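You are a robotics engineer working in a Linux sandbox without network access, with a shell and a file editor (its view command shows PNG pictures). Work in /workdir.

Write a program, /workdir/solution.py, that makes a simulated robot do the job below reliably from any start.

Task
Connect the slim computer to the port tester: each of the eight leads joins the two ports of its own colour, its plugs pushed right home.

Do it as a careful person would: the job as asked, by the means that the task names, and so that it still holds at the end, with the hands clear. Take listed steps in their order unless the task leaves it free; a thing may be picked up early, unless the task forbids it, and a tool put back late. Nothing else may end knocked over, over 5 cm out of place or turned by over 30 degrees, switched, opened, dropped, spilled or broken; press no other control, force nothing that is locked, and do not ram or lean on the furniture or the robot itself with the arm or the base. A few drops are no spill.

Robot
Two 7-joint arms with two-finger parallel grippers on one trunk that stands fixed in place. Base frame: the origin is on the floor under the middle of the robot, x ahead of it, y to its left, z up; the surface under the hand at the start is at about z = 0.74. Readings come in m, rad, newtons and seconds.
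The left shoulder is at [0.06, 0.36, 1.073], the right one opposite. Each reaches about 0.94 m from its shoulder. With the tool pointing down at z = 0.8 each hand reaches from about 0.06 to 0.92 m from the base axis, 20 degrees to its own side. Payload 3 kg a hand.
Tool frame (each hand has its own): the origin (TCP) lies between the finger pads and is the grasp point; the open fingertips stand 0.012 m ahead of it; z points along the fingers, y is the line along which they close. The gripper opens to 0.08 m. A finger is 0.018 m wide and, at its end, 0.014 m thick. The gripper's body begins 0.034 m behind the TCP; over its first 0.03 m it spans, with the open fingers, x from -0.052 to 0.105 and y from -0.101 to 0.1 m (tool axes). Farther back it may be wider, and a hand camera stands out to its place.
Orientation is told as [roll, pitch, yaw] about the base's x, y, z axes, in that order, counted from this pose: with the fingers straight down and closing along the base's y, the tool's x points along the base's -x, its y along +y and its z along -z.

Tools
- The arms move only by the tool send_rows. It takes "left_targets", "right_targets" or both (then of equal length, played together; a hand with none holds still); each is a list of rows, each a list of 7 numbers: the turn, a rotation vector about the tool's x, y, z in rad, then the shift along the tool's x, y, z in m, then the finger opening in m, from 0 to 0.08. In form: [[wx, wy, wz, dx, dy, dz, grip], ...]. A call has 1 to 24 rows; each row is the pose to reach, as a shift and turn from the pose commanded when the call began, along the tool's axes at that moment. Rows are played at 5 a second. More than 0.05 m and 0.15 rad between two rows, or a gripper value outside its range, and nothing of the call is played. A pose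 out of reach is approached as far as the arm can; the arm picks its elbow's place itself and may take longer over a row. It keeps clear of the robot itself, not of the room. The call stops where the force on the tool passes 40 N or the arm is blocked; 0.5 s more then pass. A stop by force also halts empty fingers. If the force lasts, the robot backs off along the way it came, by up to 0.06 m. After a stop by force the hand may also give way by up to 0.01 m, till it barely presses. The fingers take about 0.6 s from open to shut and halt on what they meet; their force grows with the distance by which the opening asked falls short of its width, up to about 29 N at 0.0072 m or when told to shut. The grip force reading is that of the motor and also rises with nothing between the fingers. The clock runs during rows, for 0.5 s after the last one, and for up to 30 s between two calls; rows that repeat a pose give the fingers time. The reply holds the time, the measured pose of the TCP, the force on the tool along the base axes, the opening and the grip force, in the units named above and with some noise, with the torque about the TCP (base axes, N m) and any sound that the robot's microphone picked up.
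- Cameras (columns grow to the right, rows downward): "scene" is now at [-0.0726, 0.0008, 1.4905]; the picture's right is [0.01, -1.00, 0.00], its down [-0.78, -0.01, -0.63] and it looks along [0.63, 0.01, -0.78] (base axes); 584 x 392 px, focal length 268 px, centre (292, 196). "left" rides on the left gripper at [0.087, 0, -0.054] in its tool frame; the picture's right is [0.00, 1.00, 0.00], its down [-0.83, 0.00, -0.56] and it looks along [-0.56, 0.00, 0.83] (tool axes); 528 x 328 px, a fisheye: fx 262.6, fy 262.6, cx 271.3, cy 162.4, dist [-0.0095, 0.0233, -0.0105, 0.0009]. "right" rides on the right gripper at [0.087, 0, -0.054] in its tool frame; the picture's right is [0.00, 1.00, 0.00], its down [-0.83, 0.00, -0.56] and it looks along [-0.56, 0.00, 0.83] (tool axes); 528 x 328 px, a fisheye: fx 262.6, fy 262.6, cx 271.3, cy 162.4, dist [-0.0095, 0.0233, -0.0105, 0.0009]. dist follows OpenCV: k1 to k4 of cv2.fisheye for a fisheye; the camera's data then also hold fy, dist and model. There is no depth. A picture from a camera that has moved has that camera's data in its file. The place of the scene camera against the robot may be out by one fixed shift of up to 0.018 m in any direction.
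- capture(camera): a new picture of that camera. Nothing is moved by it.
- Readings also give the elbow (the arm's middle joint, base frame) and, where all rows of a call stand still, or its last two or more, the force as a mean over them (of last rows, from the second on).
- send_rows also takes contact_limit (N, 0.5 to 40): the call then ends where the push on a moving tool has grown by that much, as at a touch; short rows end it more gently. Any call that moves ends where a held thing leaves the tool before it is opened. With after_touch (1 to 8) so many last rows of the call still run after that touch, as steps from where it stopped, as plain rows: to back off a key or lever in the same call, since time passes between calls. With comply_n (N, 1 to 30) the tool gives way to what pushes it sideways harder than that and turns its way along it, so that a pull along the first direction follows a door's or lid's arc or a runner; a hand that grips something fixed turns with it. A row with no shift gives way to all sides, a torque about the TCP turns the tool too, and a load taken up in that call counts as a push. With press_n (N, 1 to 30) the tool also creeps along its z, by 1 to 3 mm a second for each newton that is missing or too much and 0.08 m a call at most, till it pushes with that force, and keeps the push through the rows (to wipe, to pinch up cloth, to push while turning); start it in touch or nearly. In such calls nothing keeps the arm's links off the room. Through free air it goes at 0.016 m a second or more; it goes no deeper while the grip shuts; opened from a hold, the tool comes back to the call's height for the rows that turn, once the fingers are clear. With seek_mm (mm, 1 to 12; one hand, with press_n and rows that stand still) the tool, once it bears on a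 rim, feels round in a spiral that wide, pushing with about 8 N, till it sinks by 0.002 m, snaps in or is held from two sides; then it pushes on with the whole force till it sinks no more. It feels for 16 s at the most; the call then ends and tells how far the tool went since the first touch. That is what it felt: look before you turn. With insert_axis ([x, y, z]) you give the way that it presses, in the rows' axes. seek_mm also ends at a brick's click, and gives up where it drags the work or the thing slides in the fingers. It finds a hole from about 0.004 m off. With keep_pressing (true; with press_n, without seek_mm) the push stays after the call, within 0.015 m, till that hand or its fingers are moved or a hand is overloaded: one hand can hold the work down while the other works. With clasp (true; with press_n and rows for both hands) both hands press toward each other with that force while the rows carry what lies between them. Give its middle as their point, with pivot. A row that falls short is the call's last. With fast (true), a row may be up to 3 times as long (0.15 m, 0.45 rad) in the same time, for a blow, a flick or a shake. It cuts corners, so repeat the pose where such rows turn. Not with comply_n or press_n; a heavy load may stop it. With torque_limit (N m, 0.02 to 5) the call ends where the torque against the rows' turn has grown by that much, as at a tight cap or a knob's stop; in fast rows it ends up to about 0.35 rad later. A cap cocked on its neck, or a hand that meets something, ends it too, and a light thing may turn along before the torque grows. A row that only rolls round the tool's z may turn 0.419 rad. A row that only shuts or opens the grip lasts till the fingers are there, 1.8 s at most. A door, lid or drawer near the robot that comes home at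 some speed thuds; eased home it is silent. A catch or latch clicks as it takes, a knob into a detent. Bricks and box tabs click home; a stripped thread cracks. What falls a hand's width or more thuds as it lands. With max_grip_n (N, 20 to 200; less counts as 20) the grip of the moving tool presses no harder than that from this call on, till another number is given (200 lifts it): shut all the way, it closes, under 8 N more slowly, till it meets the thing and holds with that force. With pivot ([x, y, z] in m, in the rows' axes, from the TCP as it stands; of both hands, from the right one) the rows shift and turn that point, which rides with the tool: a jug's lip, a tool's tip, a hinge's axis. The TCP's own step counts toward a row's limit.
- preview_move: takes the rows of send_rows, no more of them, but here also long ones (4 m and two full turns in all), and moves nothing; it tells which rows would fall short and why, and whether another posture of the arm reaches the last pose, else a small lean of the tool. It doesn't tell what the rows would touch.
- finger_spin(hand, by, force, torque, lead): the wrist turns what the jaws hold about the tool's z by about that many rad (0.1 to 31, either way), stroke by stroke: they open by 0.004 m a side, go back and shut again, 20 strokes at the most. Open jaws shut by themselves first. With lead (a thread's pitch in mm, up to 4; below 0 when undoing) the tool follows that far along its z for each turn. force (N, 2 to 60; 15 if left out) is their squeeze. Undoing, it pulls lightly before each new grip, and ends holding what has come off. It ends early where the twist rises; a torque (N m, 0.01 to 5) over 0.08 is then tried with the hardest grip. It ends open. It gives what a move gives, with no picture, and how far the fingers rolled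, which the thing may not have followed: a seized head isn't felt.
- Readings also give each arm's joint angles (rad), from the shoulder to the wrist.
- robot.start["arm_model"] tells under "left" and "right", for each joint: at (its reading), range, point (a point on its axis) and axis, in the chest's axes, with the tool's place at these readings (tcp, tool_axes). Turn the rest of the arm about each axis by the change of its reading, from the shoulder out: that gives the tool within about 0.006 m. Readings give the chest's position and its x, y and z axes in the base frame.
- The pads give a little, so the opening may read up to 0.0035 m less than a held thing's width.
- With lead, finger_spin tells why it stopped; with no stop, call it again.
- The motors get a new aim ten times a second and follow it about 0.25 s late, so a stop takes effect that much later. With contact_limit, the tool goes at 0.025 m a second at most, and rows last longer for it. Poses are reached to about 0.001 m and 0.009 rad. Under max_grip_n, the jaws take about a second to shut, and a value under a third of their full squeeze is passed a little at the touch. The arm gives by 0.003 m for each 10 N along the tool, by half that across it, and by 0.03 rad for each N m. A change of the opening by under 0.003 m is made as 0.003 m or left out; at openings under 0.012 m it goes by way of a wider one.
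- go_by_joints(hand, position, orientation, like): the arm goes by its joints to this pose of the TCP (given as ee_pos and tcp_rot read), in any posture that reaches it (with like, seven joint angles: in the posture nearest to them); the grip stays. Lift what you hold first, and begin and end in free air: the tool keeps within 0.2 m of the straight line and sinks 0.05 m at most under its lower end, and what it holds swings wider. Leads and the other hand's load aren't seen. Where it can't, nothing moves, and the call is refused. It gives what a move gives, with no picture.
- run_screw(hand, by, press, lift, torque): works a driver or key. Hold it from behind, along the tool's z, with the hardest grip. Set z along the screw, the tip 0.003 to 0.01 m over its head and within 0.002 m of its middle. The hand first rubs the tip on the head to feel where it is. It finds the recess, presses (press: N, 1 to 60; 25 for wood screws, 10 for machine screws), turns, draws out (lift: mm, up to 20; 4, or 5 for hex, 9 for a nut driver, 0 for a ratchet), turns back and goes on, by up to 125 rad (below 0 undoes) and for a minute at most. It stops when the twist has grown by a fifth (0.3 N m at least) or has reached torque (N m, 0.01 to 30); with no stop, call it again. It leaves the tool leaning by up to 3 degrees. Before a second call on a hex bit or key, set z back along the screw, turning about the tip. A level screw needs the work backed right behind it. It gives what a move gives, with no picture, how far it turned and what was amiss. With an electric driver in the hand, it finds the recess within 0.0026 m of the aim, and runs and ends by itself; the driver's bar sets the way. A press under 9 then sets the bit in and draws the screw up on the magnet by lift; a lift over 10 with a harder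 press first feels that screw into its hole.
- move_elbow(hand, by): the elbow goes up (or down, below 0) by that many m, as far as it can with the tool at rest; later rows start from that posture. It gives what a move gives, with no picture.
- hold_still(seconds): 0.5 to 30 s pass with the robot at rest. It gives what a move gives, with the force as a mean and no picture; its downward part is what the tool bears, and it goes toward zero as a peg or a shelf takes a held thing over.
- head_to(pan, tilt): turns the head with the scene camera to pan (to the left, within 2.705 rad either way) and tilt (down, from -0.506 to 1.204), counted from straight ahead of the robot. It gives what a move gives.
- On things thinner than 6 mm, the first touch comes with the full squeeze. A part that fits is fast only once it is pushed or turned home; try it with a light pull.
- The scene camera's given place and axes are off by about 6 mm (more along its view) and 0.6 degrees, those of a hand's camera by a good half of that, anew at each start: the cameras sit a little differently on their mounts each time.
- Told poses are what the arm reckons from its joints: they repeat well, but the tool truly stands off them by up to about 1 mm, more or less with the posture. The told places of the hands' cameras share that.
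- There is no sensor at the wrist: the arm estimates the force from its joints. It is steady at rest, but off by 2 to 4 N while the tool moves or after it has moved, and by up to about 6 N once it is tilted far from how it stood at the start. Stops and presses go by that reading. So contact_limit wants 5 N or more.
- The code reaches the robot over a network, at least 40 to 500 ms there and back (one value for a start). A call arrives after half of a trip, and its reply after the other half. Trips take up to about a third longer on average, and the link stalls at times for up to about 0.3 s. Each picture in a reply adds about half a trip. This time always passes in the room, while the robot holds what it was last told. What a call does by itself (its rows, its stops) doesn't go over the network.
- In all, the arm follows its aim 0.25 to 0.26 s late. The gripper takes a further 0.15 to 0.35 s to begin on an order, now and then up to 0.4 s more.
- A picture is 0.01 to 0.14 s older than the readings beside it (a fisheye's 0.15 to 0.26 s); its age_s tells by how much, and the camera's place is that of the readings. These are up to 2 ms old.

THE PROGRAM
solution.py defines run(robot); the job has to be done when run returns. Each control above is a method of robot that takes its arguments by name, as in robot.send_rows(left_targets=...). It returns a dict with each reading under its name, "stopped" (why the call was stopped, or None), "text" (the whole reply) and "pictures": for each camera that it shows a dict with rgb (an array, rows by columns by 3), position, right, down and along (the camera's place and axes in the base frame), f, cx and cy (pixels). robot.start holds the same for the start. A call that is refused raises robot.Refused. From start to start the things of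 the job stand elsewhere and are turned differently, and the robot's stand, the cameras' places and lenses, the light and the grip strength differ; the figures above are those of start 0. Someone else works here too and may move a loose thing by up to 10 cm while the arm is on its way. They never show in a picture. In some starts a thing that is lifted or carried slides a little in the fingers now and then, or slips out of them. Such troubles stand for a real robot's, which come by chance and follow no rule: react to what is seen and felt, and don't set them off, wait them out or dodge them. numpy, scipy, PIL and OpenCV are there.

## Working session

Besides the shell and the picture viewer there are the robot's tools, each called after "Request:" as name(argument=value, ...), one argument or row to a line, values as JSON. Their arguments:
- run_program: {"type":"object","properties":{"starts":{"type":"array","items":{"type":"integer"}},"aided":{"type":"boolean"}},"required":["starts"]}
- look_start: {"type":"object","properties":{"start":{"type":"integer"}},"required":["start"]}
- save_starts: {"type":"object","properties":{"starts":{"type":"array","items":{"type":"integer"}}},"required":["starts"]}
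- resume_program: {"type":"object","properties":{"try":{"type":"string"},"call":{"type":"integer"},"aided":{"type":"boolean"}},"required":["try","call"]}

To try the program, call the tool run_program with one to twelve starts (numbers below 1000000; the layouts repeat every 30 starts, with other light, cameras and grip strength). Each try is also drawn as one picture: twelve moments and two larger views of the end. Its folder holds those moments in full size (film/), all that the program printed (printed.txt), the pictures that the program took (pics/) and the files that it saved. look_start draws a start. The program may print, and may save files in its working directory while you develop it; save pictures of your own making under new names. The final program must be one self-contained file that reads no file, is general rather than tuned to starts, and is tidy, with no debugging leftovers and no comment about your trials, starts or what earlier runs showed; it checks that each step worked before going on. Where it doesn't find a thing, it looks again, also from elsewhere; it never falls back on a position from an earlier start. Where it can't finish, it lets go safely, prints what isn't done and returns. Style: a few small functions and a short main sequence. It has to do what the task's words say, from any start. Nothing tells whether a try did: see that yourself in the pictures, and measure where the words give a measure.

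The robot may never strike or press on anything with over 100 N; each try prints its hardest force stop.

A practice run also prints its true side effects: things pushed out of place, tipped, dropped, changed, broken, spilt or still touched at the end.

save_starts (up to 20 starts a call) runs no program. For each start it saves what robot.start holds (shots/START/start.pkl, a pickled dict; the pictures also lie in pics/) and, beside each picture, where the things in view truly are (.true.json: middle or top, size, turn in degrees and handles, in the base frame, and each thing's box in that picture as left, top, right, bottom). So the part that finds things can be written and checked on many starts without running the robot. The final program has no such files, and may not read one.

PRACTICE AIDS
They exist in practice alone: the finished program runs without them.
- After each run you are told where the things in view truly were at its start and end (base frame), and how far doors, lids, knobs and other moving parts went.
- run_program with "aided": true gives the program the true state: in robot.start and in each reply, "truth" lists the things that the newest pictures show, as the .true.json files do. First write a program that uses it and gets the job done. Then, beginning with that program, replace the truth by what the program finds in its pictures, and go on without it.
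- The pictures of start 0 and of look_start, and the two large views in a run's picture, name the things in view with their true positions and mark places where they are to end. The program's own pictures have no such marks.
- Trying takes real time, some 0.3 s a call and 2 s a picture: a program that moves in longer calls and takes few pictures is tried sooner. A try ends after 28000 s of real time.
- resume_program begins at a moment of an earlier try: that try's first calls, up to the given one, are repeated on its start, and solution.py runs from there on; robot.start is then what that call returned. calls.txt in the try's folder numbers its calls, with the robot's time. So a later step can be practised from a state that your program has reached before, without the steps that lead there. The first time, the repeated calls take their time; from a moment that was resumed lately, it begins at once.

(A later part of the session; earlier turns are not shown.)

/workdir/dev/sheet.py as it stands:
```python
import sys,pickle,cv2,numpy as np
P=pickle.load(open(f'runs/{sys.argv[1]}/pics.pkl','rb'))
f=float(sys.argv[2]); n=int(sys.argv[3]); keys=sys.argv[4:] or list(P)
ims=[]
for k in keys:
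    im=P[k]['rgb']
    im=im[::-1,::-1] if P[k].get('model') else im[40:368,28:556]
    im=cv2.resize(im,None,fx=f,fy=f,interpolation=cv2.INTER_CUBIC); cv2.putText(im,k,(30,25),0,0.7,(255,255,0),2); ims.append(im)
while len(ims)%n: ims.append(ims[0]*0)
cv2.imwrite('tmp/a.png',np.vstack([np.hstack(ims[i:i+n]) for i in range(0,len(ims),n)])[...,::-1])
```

View /workdir/tmp/a.png

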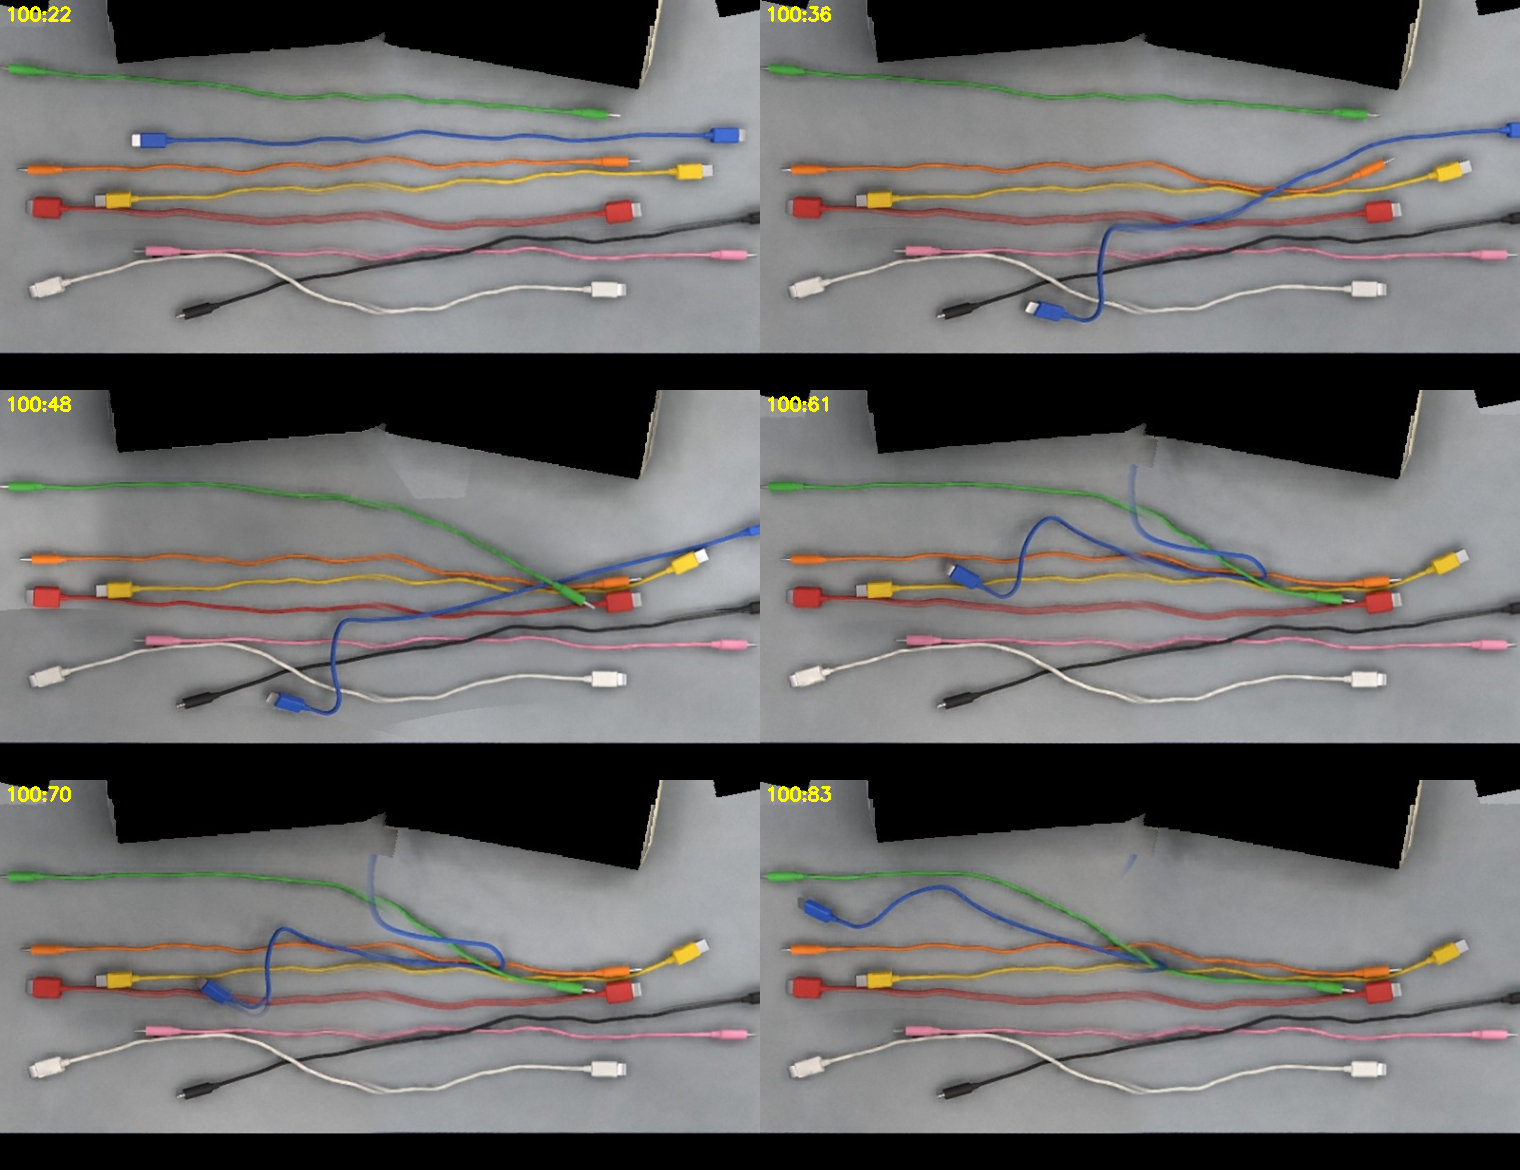

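```bash
cd /workdir && grep -A12 -E "PRESS (right yellow|left green)" runs/039_start120/log.txt | grep -E "PRESS|push|heard|took" | cut -c1-130 | head -44; python3 dev/sheet.py 039_start120 1 3 389 390 391 471 472 473
```

```text
[662 t=1428 p163] PRESS right yellow 0.007200000000000003
[669 t=1440 p163] took right yellow 0.0058 [ 0.0355 -0.0065 -0.001   0.0037] [-2.5 -0.4 -0.3]
[669 t=1440 p163]    push -5.7 [-6.8  0.2  0. ] [-2.4 -0.7 -0.3] 0.0058 0
[670 t=1442 p163]    push -3.7 [-6.7  0.3  0.1] [-5.2 -1.5 -0.5] 0.0058 0
[671 t=1443 p163]    push -1.7 [-5.6  0.4  0.2] [-8.8 -1.9  0.5] 0.0058 0
[672 t=1444 p163]    push 0.3 [-4.9  1.  -0.1] [-12.4  -2.4   0.3] 0.0058 0
[673 t=1445 p163]    push 2.3 [-4.5  0.6 -0.1] [-15.7  -3.    0.2] 0.0058 0
[674 t=1446 p163]    push 4.3 [-0.3  1.2  0.9] [-10.6  -1.9  -1.3] 0.0058 0
[675 t=1447 p163]    push 6.3 [-0.2  1.3  0.8] [-15.7  -3.    1.1] 0.0058 0
[676 t=1448 p163]    push 8.3 [-0.   1.3  0.9] [-20.1  -4.2   0.8] 0.0058 1
[678 t=1452 p163]    push 9.1 [0.4 1.  0.7] [-19.7  -4.3   1. ] 0.0058 2
[1309 t=2710 p317] PRESS left green 0.007400000000000004
[1313 t=2717 p317] took left green 0.0058 [ 0.0355 -0.0062  0.0009  0.    ] [ 1.8  1.1 -1.2]
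[1313 t=2717 p317]    push -8.9 [-9.5  0.4 -0. ] [ 1.7  1.2 -1.2] 0.0058 0
[1314 t=2718 p317]    push -6.9 [-8.5 -0.1 -0.3] [-1.   2.4 -1.5] 0.0058 0
[1315 t=2720 p317]    push -4.9 [-8.3  0.  -0.1] [-5.8  1.5 -1.4] 0.0056 0
[1316 t=2721 p317]    push -2.9 [-7.7 -0.3 -0.1] [-7.8  1.1 -0.6] 0.0056 0
[1317 t=2722 p317]    push -0.9 [-6.3 -0.6 -0.3] [-11.6  -1.   -1.1] 0.0056 0
[1318 t=2723 p317]    push 1.1 [-5.8 -0.8 -0.4] [-14.9   1.2  -0.9] 0.0056 0
[1319 t=2724 p317]    push 2.3 [-5.6 -0.7 -0.5] [-15.8   0.5  -0.5] 0.0056 1
[1321 t=2728 p317]    push 3.2 [-1.7 -0.1 -0.2] [-9.8  2.3 -2.4] 0.0058 0
[1322 t=2729 p317]    push 5.2 [-1.2 -0.5 -0.8] [-15.9   1.9  -2.5] 0.0058 1
[1324 t=2733 p317]    push 6.0 [-0.9 -0.5 -1.5] [-15.8   2.7  -2.8] 0.006 2
[1345 t=2766 p324] PRESS right yellow 0.004000000000000003
[1352 t=2779 p324] took right yellow 0.006 [ 0.0356 -0.0054 -0.0013 -0.0095] [-2.2 -0.7 -0.4]
[1352 t=2779 p324]    push -2.5 [-4.  0.  0.] [-2.1 -1.  -0.4] 0.006 0
[1353 t=2780 p324]    push -0.5 [-4.  -0.1  0. ] [-7.4 -1.5  0.6] 0.006 0
[1354 t=2781 p324]    push 1.5 [-2.8  0.1 -0.3] [-9.5 -2.9  2. ] 0.006 0
[1355 t=2782 p324]    push 3.5 [-1.1  0.3  0.1] [-10.1  -1.2   0.2] 0.006 0
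[1356 t=2783 p324]    push 5.5 [-0.3  0.4  0.1] [-12.4  -2.3   0.8] 0.006 0
[1357 t=2784 p324]    push 7.5 [-0.2  0.4  0.2] [-16.6  -3.4   2. ] 0.006 0
[1358 t=2786 p324]    push 9.5 [-0.1  0.7  0. ] [-21.6  -5.    3. ] 0.006 1
[1360 t=2789 p324]    push 9.6 [0.1 0.7 0.2] [-22.1  -3.    4.2] 0.006 2
[1362 t=2793 p324]    push 9.6 [0.3 0.5 0.6] [-22.7  -2.7   3.7] 0.006 3
```

View /workdir/tmp/a.png

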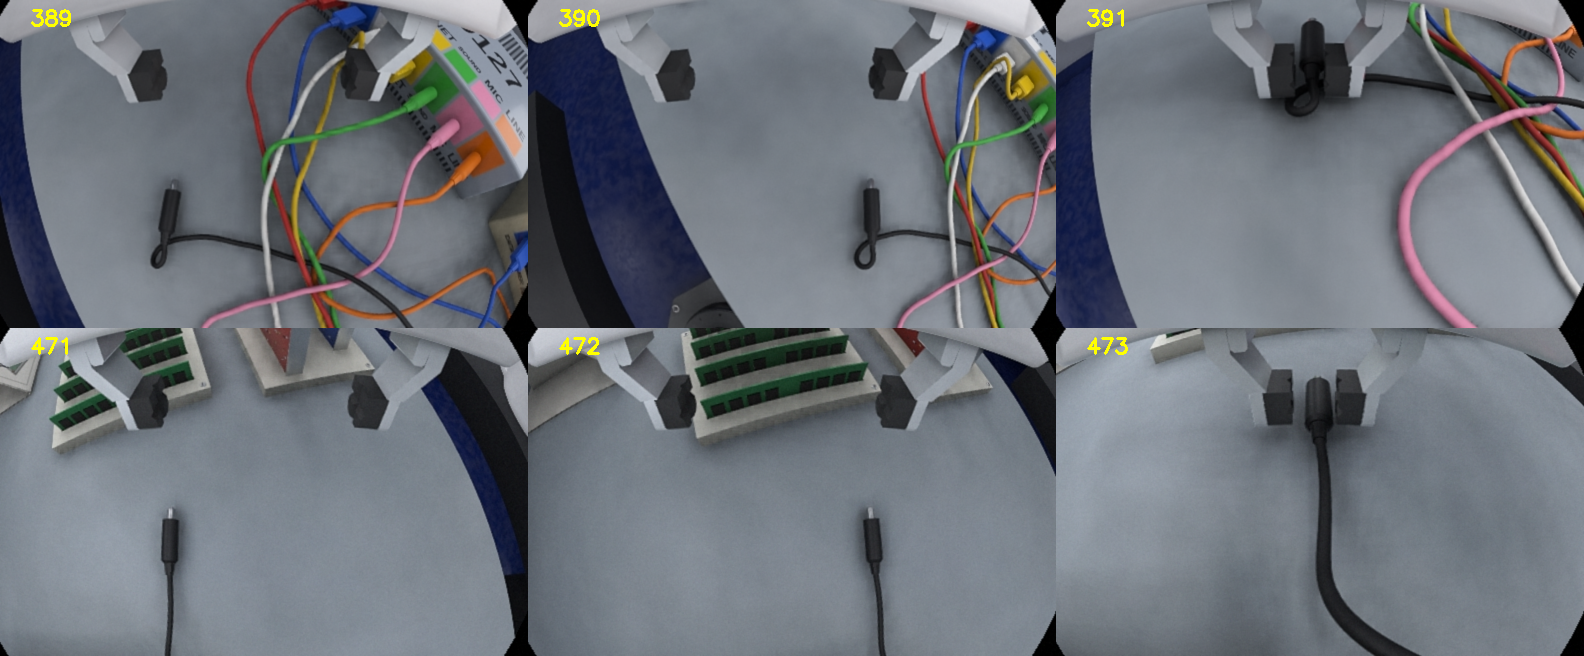

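```bash
cd /workdir && wc -l dev/p*_*.py && cat dev/mk.sh dev/e7.py && cat dev/p1_core.py dev/p2_box.py
```

```text
  179 dev/p1_core.py
  113 dev/p2_box.py
  222 dev/p3_plug.py
  208 dev/p4_hand.py
  108 dev/p5_look.py
  114 dev/p6_ways.py
  263 dev/p7_handle.py
  157 dev/p8_main.py
 1364 total
#!/bin/bash
cd /workdir
out=""
for f in dev/p[0-9]_*.py; do [ -n "$out" ] && out+=$'\n\n\n'; out+="$(cat $f)"; done
echo "$out" > tmp/lib.py
cp tmp/lib.py solution.py
[ -n "$1" ] && cat dev/$1.py >> solution.py
cat dev/dbg.py >> solution.py
python3 -m py_compile solution.py


LIMIT, SCENES, RESUME = 50, False, None
"""Join a computer and a port tester with eight colour-coded leads.

Lengths are in metres and poses are 4 x 4 matrices in the base frame. A box's frame lies in
the middle of its row of ports, x into the box and z up. A plug's frame lies on its shoulder
(where the body meets the metal tip), x toward the tip: when it is home, it is the port's frame.
"""
from collections import Counter, namedtuple
from contextlib import suppress

import cv2
import numpy as np
from scipy.ndimage import gaussian_filter1d, percentile_filter
from scipy.optimize import linear_sum_assignment
from scipy.sparse.csgraph import dijkstra
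from scipy.spatial import cKDTree
from scipy.spatial.transform import Rotation

TABLE, ROOM = 0.74, 0.44
PORT_HEIGHT, PORT_PITCH = 0.042, 0.03
BOX_WIDTH, BOX_DEPTH, TOP = 0.266, 0.16, 0.0301
PATCH_SIDE, PATCH_LOW, PATCH_HIGH, TAG_NEAR, TAG_FAR = 0.0136, -0.014, 0.023, 0.0032, 0.0223
RELIEF_WIDTH, CABLE, LEAD, SAG, TAUT = 0.006, 0.004, 0.56, 1.1e-4, 7
FINGER_THICK, FINGER_WIDE, FINGER_TIP, OPEN = 0.014, 0.018, 0.012, 0.08

Kind = namedtuple("Kind", "tint width height body tip round")
KINDS = {
    "black": Kind((0.34, 0.33, 0.33), 0.012, 0.012, 0.030, 0.010, True),
    "red": Kind((1.34, 0.42, 0.38), 0.020, 0.011, 0.028, 0.009, False),
    "blue": Kind((0.38, 0.63, 1.23), 0.016, 0.009, 0.028, 0.009, False),
    "white": Kind((1.55, 1.49, 1.41), 0.016, 0.009, 0.028, 0.009, False),
    "yellow": Kind((1.62, 1.32, 0.31), 0.015, 0.013, 0.026, 0.014, False),
    "green": Kind((0.58, 1.16, 0.52), 0.010, 0.010, 0.026, 0.014, True),
    "pink": Kind((1.52, 0.98, 1.14), 0.010, 0.010, 0.026, 0.014, True),
    "orange": Kind((1.53, 0.80, 0.32), 0.010, 0.010, 0.026, 0.014, True),
}
COLOURS = list(KINDS)
FINGERS_DOWN = np.diag([-1.0, 1.0, -1.0, 1.0])


# ---------------------------------------------------------------- geometry

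def pose(x=0.0, y=0.0, z=0.0, roll=0.0, pitch=0.0, yaw=0.0):
    m = np.eye(4)
    m[:3, :3] = Rotation.from_euler("xyz", [roll, pitch, yaw]).as_matrix()
    m[:3, 3] = x, y, z
    return m


def twist(change):
    """The pose of a shift (three numbers) and a rotation vector (three more)."""
    m = np.eye(4)
    m[:3, :3] = cv2.Rodrigues(np.array(change[3:], float))[0]
    m[:3, 3] = change[:3]
    return m


def between(a, b):
    """The shift and rotation vector that lead from pose a to pose b, in a's axes."""
    m = np.linalg.inv(a) @ b
    return np.r_[m[:3, 3], Rotation.from_matrix(m[:3, :3]).as_rotvec()]


def place(frame, points):
    return np.asarray(points, float) @ frame[:3, :3].T + frame[:3, 3]


def local(frame, points):
    return (np.asarray(points, float) - frame[:3, 3]) @ frame[:3, :3]


def angles(frame):
    return Rotation.from_matrix(frame[:3, :3]).as_euler("xyz")


def heading(frame):
    return np.arctan2(frame[1, 0], frame[0, 0])


def level(frame):
    return pose(*frame[:3, 3], yaw=heading(frame))


def raised(frame, height):
    return pose(z=height) @ frame


def apart(a, b):
    """The distance of two frames along the table."""
    return np.linalg.norm(a[:2, 3] - b[:2, 3])


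def grid(xs, ys, zs):
    return np.stack(np.meshgrid(xs, ys, zs, indexing="ij"), -1).reshape(-1, 3)


def solve(misfit, spread, start=None, rounds=4):
    """Robust least squares for parameters that are expected within +-spread of zero."""
    spread = np.asarray(spread, float)
    x = np.zeros(len(spread)) if start is None else start / spread
    for _ in range(rounds):
        r = misfit(x * spread)
        slope = np.stack([(misfit((x + e) * spread) - r) * 1e3 for e in np.eye(len(x)) * 1e-3], 1)
        weighted = slope / (1 + (r / 2) ** 2)[:, None]
        x = x - np.linalg.solve(slope.T @ weighted + np.eye(len(x)), weighted.T @ r + x)
    return x * spread


# ---------------------------------------------------------------- pictures

class View:
    """A hand camera's picture; `mount` corrects the told place of the camera."""

    def __init__(self, picture, mount):
        self.lens = picture
        self.rgb = picture["rgb"].astype(np.float32)
        axes = np.array([picture["right"], picture["down"], picture["along"]]).T
        self.told = pose(*picture["position"])
        self.told[:3, :3] = Rotation.from_matrix(axes).as_matrix()
        self.frame = self.told @ twist(mount)
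        self.hidden = np.zeros(self.rgb.shape[:2], np.uint8)

    def project(self, points):
        p, k = local(self.frame, points), self.lens["dist"]
        r = np.hypot(p[..., 0], p[..., 1]) + 1e-12
        t = np.arctan2(r, p[..., 2])
        gain = t * np.polyval([k[3], k[2], k[1], k[0], 1], t * t) / r
        focal, centre = [self.lens["f"], self.lens["fy"]], [self.lens["cx"], self.lens["cy"]]
        return p[..., :2] * gain[..., None] * focal + centre

    def shows(self, pixels):
        height, width = self.rgb.shape[:2]
        u, v = pixels[..., 0], pixels[..., 1]
        inside_lens = np.hypot(u - self.lens["cx"], v - self.lens["cy"]) < 1.03 * self.lens["f"]
        return inside_lens & (u > 2) & (u < width - 3) & (v > 2) & (v < height - 3)

    def hide(self, frame, xs, ys, zs):
        """Mark what a cuboid covers."""
        for low, high in zip(ys[:-1], ys[1:]):
            corners = self.project(place(frame, grid(xs, [low, high], zs)))
            cv2.fillConvexPoly(self.hidden, cv2.convexHull(np.int32(np.round(corners))), 1)

    def sample(self, pixels):
        rows = pixels.reshape(len(pixels), -1, 2).astype(np.float32)
        return cv2.remap(self.rgb, rows, None, cv2.INTER_CUBIC).reshape(*pixels.shape[:-1], 3)

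    def colour_at(self, points):
        return self.sample(self.project(points))


def ramp(value, zero, one):
    return np.clip((value - zero) / (one - zero), 0, 1)


def chroma(rgb):
    """Hue and saturation as the angle and length of a complex number."""
    return np.asarray(rgb, np.float32) @ np.exp(2j * np.pi / 3 * np.arange(3)).astype(np.complex64)


def likeness(rgb, grey):
    """How much each pixel looks like each lead's colour, given the table's grey."""
    seen = rgb / grey
    tints = np.array([kind.tint for kind in KINDS.values()], np.float32)
    shade = np.clip(seen.max(-1, keepdims=True) / 0.9, 0.45, 1)
    share = chroma(seen)[..., None] / chroma(tints) / shade
    like = ramp(abs(np.angle(share)), 0.27, 0.14) * ramp(abs(share), 0.15, 0.75)
    white = np.minimum(KINDS["white"].tint[0], 255 / grey[..., 0]).clip(1.08) - 1
    dull = ramp(abs(chroma(seen)) / (seen.mean(-1) + 0.3), 0.22, 0.14)
    like[..., COLOURS.index("white")] = dull * ramp((seen[..., 0] - 1) / white, 0.25, 0.7)
    like[..., COLOURS.index("black")] = dull * ramp(seen.mean(-1), 0.62, 0.42)
    return like.astype(np.float32)


def table_grey(rgb):
    """The commonest dull colour among the given pixels."""
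    rgb = rgb.reshape(-1, 3)
    dull = rgb[(np.ptp(rgb, axis=1) < 0.3 * rgb.max(1)) & (rgb.max(1) > 45)]
    return np.median(dull, 0) if len(dull) else np.full(3, 128, np.float32)


# ---------------------------------------------------------------- the two boxes

SLOTS = np.array([(0, (3.5 - slot) * PORT_PITCH, 0) for slot in range(8)])
ON_PATCH = grid([0], [-0.009, 0.009], [-0.009, 0.008, 0.018])
ON_TAG = grid([0.008, 0.018], [-0.009, 0.009], [TOP])
OFF_PATCH = np.array([(0, 0, -0.02), (0, 0, 0.027), (0.028, 0, TOP)])
LOOSE_BOX, KNOWN_BOX = [3e-3, 3e-3, 3e-3, 5e-3, 5e-3, 0.02], [3e-3, 3e-3, 1e-3, 3e-3, 1e-3, 0.02]
BOX_VIEWS = [(-0.05, 0, 0.13), (-0.03, 0, 0.06), (-0.06, -0.02, 0.07, 0, 0, 0.7), (-0.06, 0.02, 0.07, 0, 0, -0.7),
             (-0.05, 0, 0.09, 0, -0.4), (-0.06, 0, 0.09, 0.45, -0.1), (-0.06, 0, 0.09, -0.45, -0.1)]


def spot_box(view, near, wide=False):
    """The frame of the row of eight coloured patches near a frame, and how many it matched."""
    grey = table_grey(view.rgb[20:200])
    like = np.delete(likeness(view.rgb, grey), COLOURS.index("white"), -1)
    like = cv2.GaussianBlur(like, (0, 0), 1.5)
    marks = SLOTS[:, None] + np.vstack([ON_PATCH, ON_TAG, OFF_PATCH])
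    weights = np.r_[np.full(10, 1 / 10), np.full(3, -1 / 5)].astype(np.float32)
    for reach, turn, count in [(0.16, 0.28, 73)] * wide + [(0.016, 0.09, 13), (0.004, 0.02, 7)]:
        shifts = grid(np.linspace(-reach, reach, count), np.linspace(-reach, reach, count // 2 + 1), [0])
        best = (-np.inf, near)
        for yaw in np.linspace(-turn, turn, 9):
            frame = near @ pose(yaw=yaw)
            pixels = view.project(place(frame, shifts[:, None, None] + marks))
            u, v = (np.where(view.shows(pixels), pixels[..., i] + 0.5, 0).astype(int) for i in (0, 1))
            score = np.einsum("nspc,p->nsc", like[v, u], weights).max(1).sum(1)
            if score.max() > best[0]:
                best = (score.max(), frame @ pose(*shifts[score.argmax()]))
        near = best[1]
    return near, best[0]


def patch_rims():
    """Points on the borders of the patches on a box's face and top, each with its way out, its way along and a point inside."""
    rims = []
    for corner, up, length in ((np.array([0, 0, PATCH_LOW]), np.array([0, 0, 1]), PATCH_HIGH - PATCH_LOW),
                               (np.array([TAG_NEAR, 0, TOP]), np.array([1, 0, 0]), TAG_FAR - TAG_NEAR)):
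        left, inside = np.array([0, 1, 0]), corner + up * (length - 0.006)
        for side in (1, -1):
            rims += [(corner + side * PATCH_SIDE * left + at * up, side * left, up, inside) for at in np.arange(0.003, length - 0.002, 0.006)]
            rims += [(corner + (side > 0) * length * up + at * left, side * up, left, inside) for at in np.linspace(-0.01, 0.01, 5)]
    return (np.array(rims) + SLOTS[:, None, None] * [[1], [0], [0], [1]]).reshape(-1, 4, 3).transpose(1, 0, 2)


def patch_edges(view, box, reach):
    """Points on the patches' borders (box frame), with the pixel and the normal seen for each."""
    points, outward, along, inside = patch_rims()
    pixels = view.project(place(box, points))
    along = view.project(place(box, points + 1e-3 * along)) - pixels
    normals = along[:, ::-1] * (1, -1) / np.linalg.norm(along, axis=1, keepdims=True)
    normals *= np.sign(((view.project(place(box, points + 1e-3 * outward)) - pixels) * normals).sum(1))[:, None]
    inside = np.median(view.colour_at(place(box, inside[:, None] + grid([0], [-0.008, 0, 0.008], [0]))), 1)
    steps = np.arange(-reach - 2, reach + 2.1, 0.25)
    profile = view.sample(pixels[:, None] + steps[:, None] * normals[:, None])
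    unlike = np.linalg.norm(profile - inside[:, None], axis=2)
    rise = gaussian_filter1d(unlike, 2.5, order=1)
    leaves_patch = unlike[:, :-16] < 0.45 * unlike[:, 16:]
    peak = (rise[:, 8:-8] * leaves_patch * np.exp(-(steps[8:-8] / reach) ** 2)).argmax(1) + 8
    before, top, after = (rise[np.arange(len(peak)), peak + i] for i in (-1, 0, 1))
    offset = steps[peak] + 0.125 * (before - after) / np.minimum(before - 2 * top + after, -1e-6)
    good = view.shows(pixels) & (top > 1.2) & (top >= np.maximum(before, after)) & (abs(offset) < reach)
    return points[good], (pixels + offset[:, None] * normals)[good], normals[good]


def edge_misfit(view, box, edges):
    points, pixels, normals = edges
    return ((view.project(place(box, points)) - pixels) * normals).sum(1) / 0.25


def fit_box(view, box, spread):
    """The box's frame fitted to one view, and how many edge points bear it out."""
    for reach in (6, 3, 2):
        edges = patch_edges(view, box, reach)
        box = box @ twist(solve(lambda x: edge_misfit(view, box @ twist(x), edges) * 2 / reach, spread))
    return box, int((abs(edge_misfit(view, box, edges)) < 2.5).sum())


def calibrate(views, boxes):
    """The camera's mount and the box's frame that agree with all the views of it."""
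    edges = [patch_edges(view, box, 2) for view, box in zip(views, boxes)]
    guess = pose(*boxes[0][:2, 3], TABLE + PORT_HEIGHT, yaw=heading(boxes[0]))

    def misfit(x):
        for view in views:
            view.frame = view.told @ twist(x[:6])
        return np.concatenate([edge_misfit(v, guess @ twist(x[6:]), e) for v, e in zip(views, edges)])

    x = None
    for noise in (60, 20, 6):
        x = solve(lambda x: misfit(x) / noise, [4e-3, 4e-3, 4e-3] + [7e-3] * 3 + [0.01, 0.01, 3e-3, 0.01, 0.02, 0.05], x)
    return x[:6], guess @ twist(x[6:]), np.median(abs(misfit(x))) * 0.25


def port_likeness(view, box):
    """How much the patches of each port look like each colour."""
    rgb = view.colour_at(place(box, SLOTS[:, None] + np.vstack([ON_PATCH, ON_TAG])))
    return likeness(rgb, table_grey(view.rgb[20:200])).mean(1)


def port_colours(view, box):
    return [COLOURS[i] for i in linear_sum_assignment(-port_likeness(view, box))[1]]


def agreement(view, box, order):
    """How well each port shows its colour, from 0 to 1."""
    return port_likeness(view, box)[range(8), [COLOURS.index(colour) for colour in order]]


def locate_box(view, near, order=None, wide=False):
    """The box's frame and its support, from a rough frame. Colours and edges settle which port is which."""
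    near = spot_box(view, near, wide)[0]
    fits = [fit_box(view, near @ pose(y=slots * PORT_PITCH), LOOSE_BOX) for slots in range(-2, 3)]
    return max(fits, key=lambda fit: agreement(view, fit[0], order or port_colours(view, fit[0])).sum() + fit[1] / 50)
```

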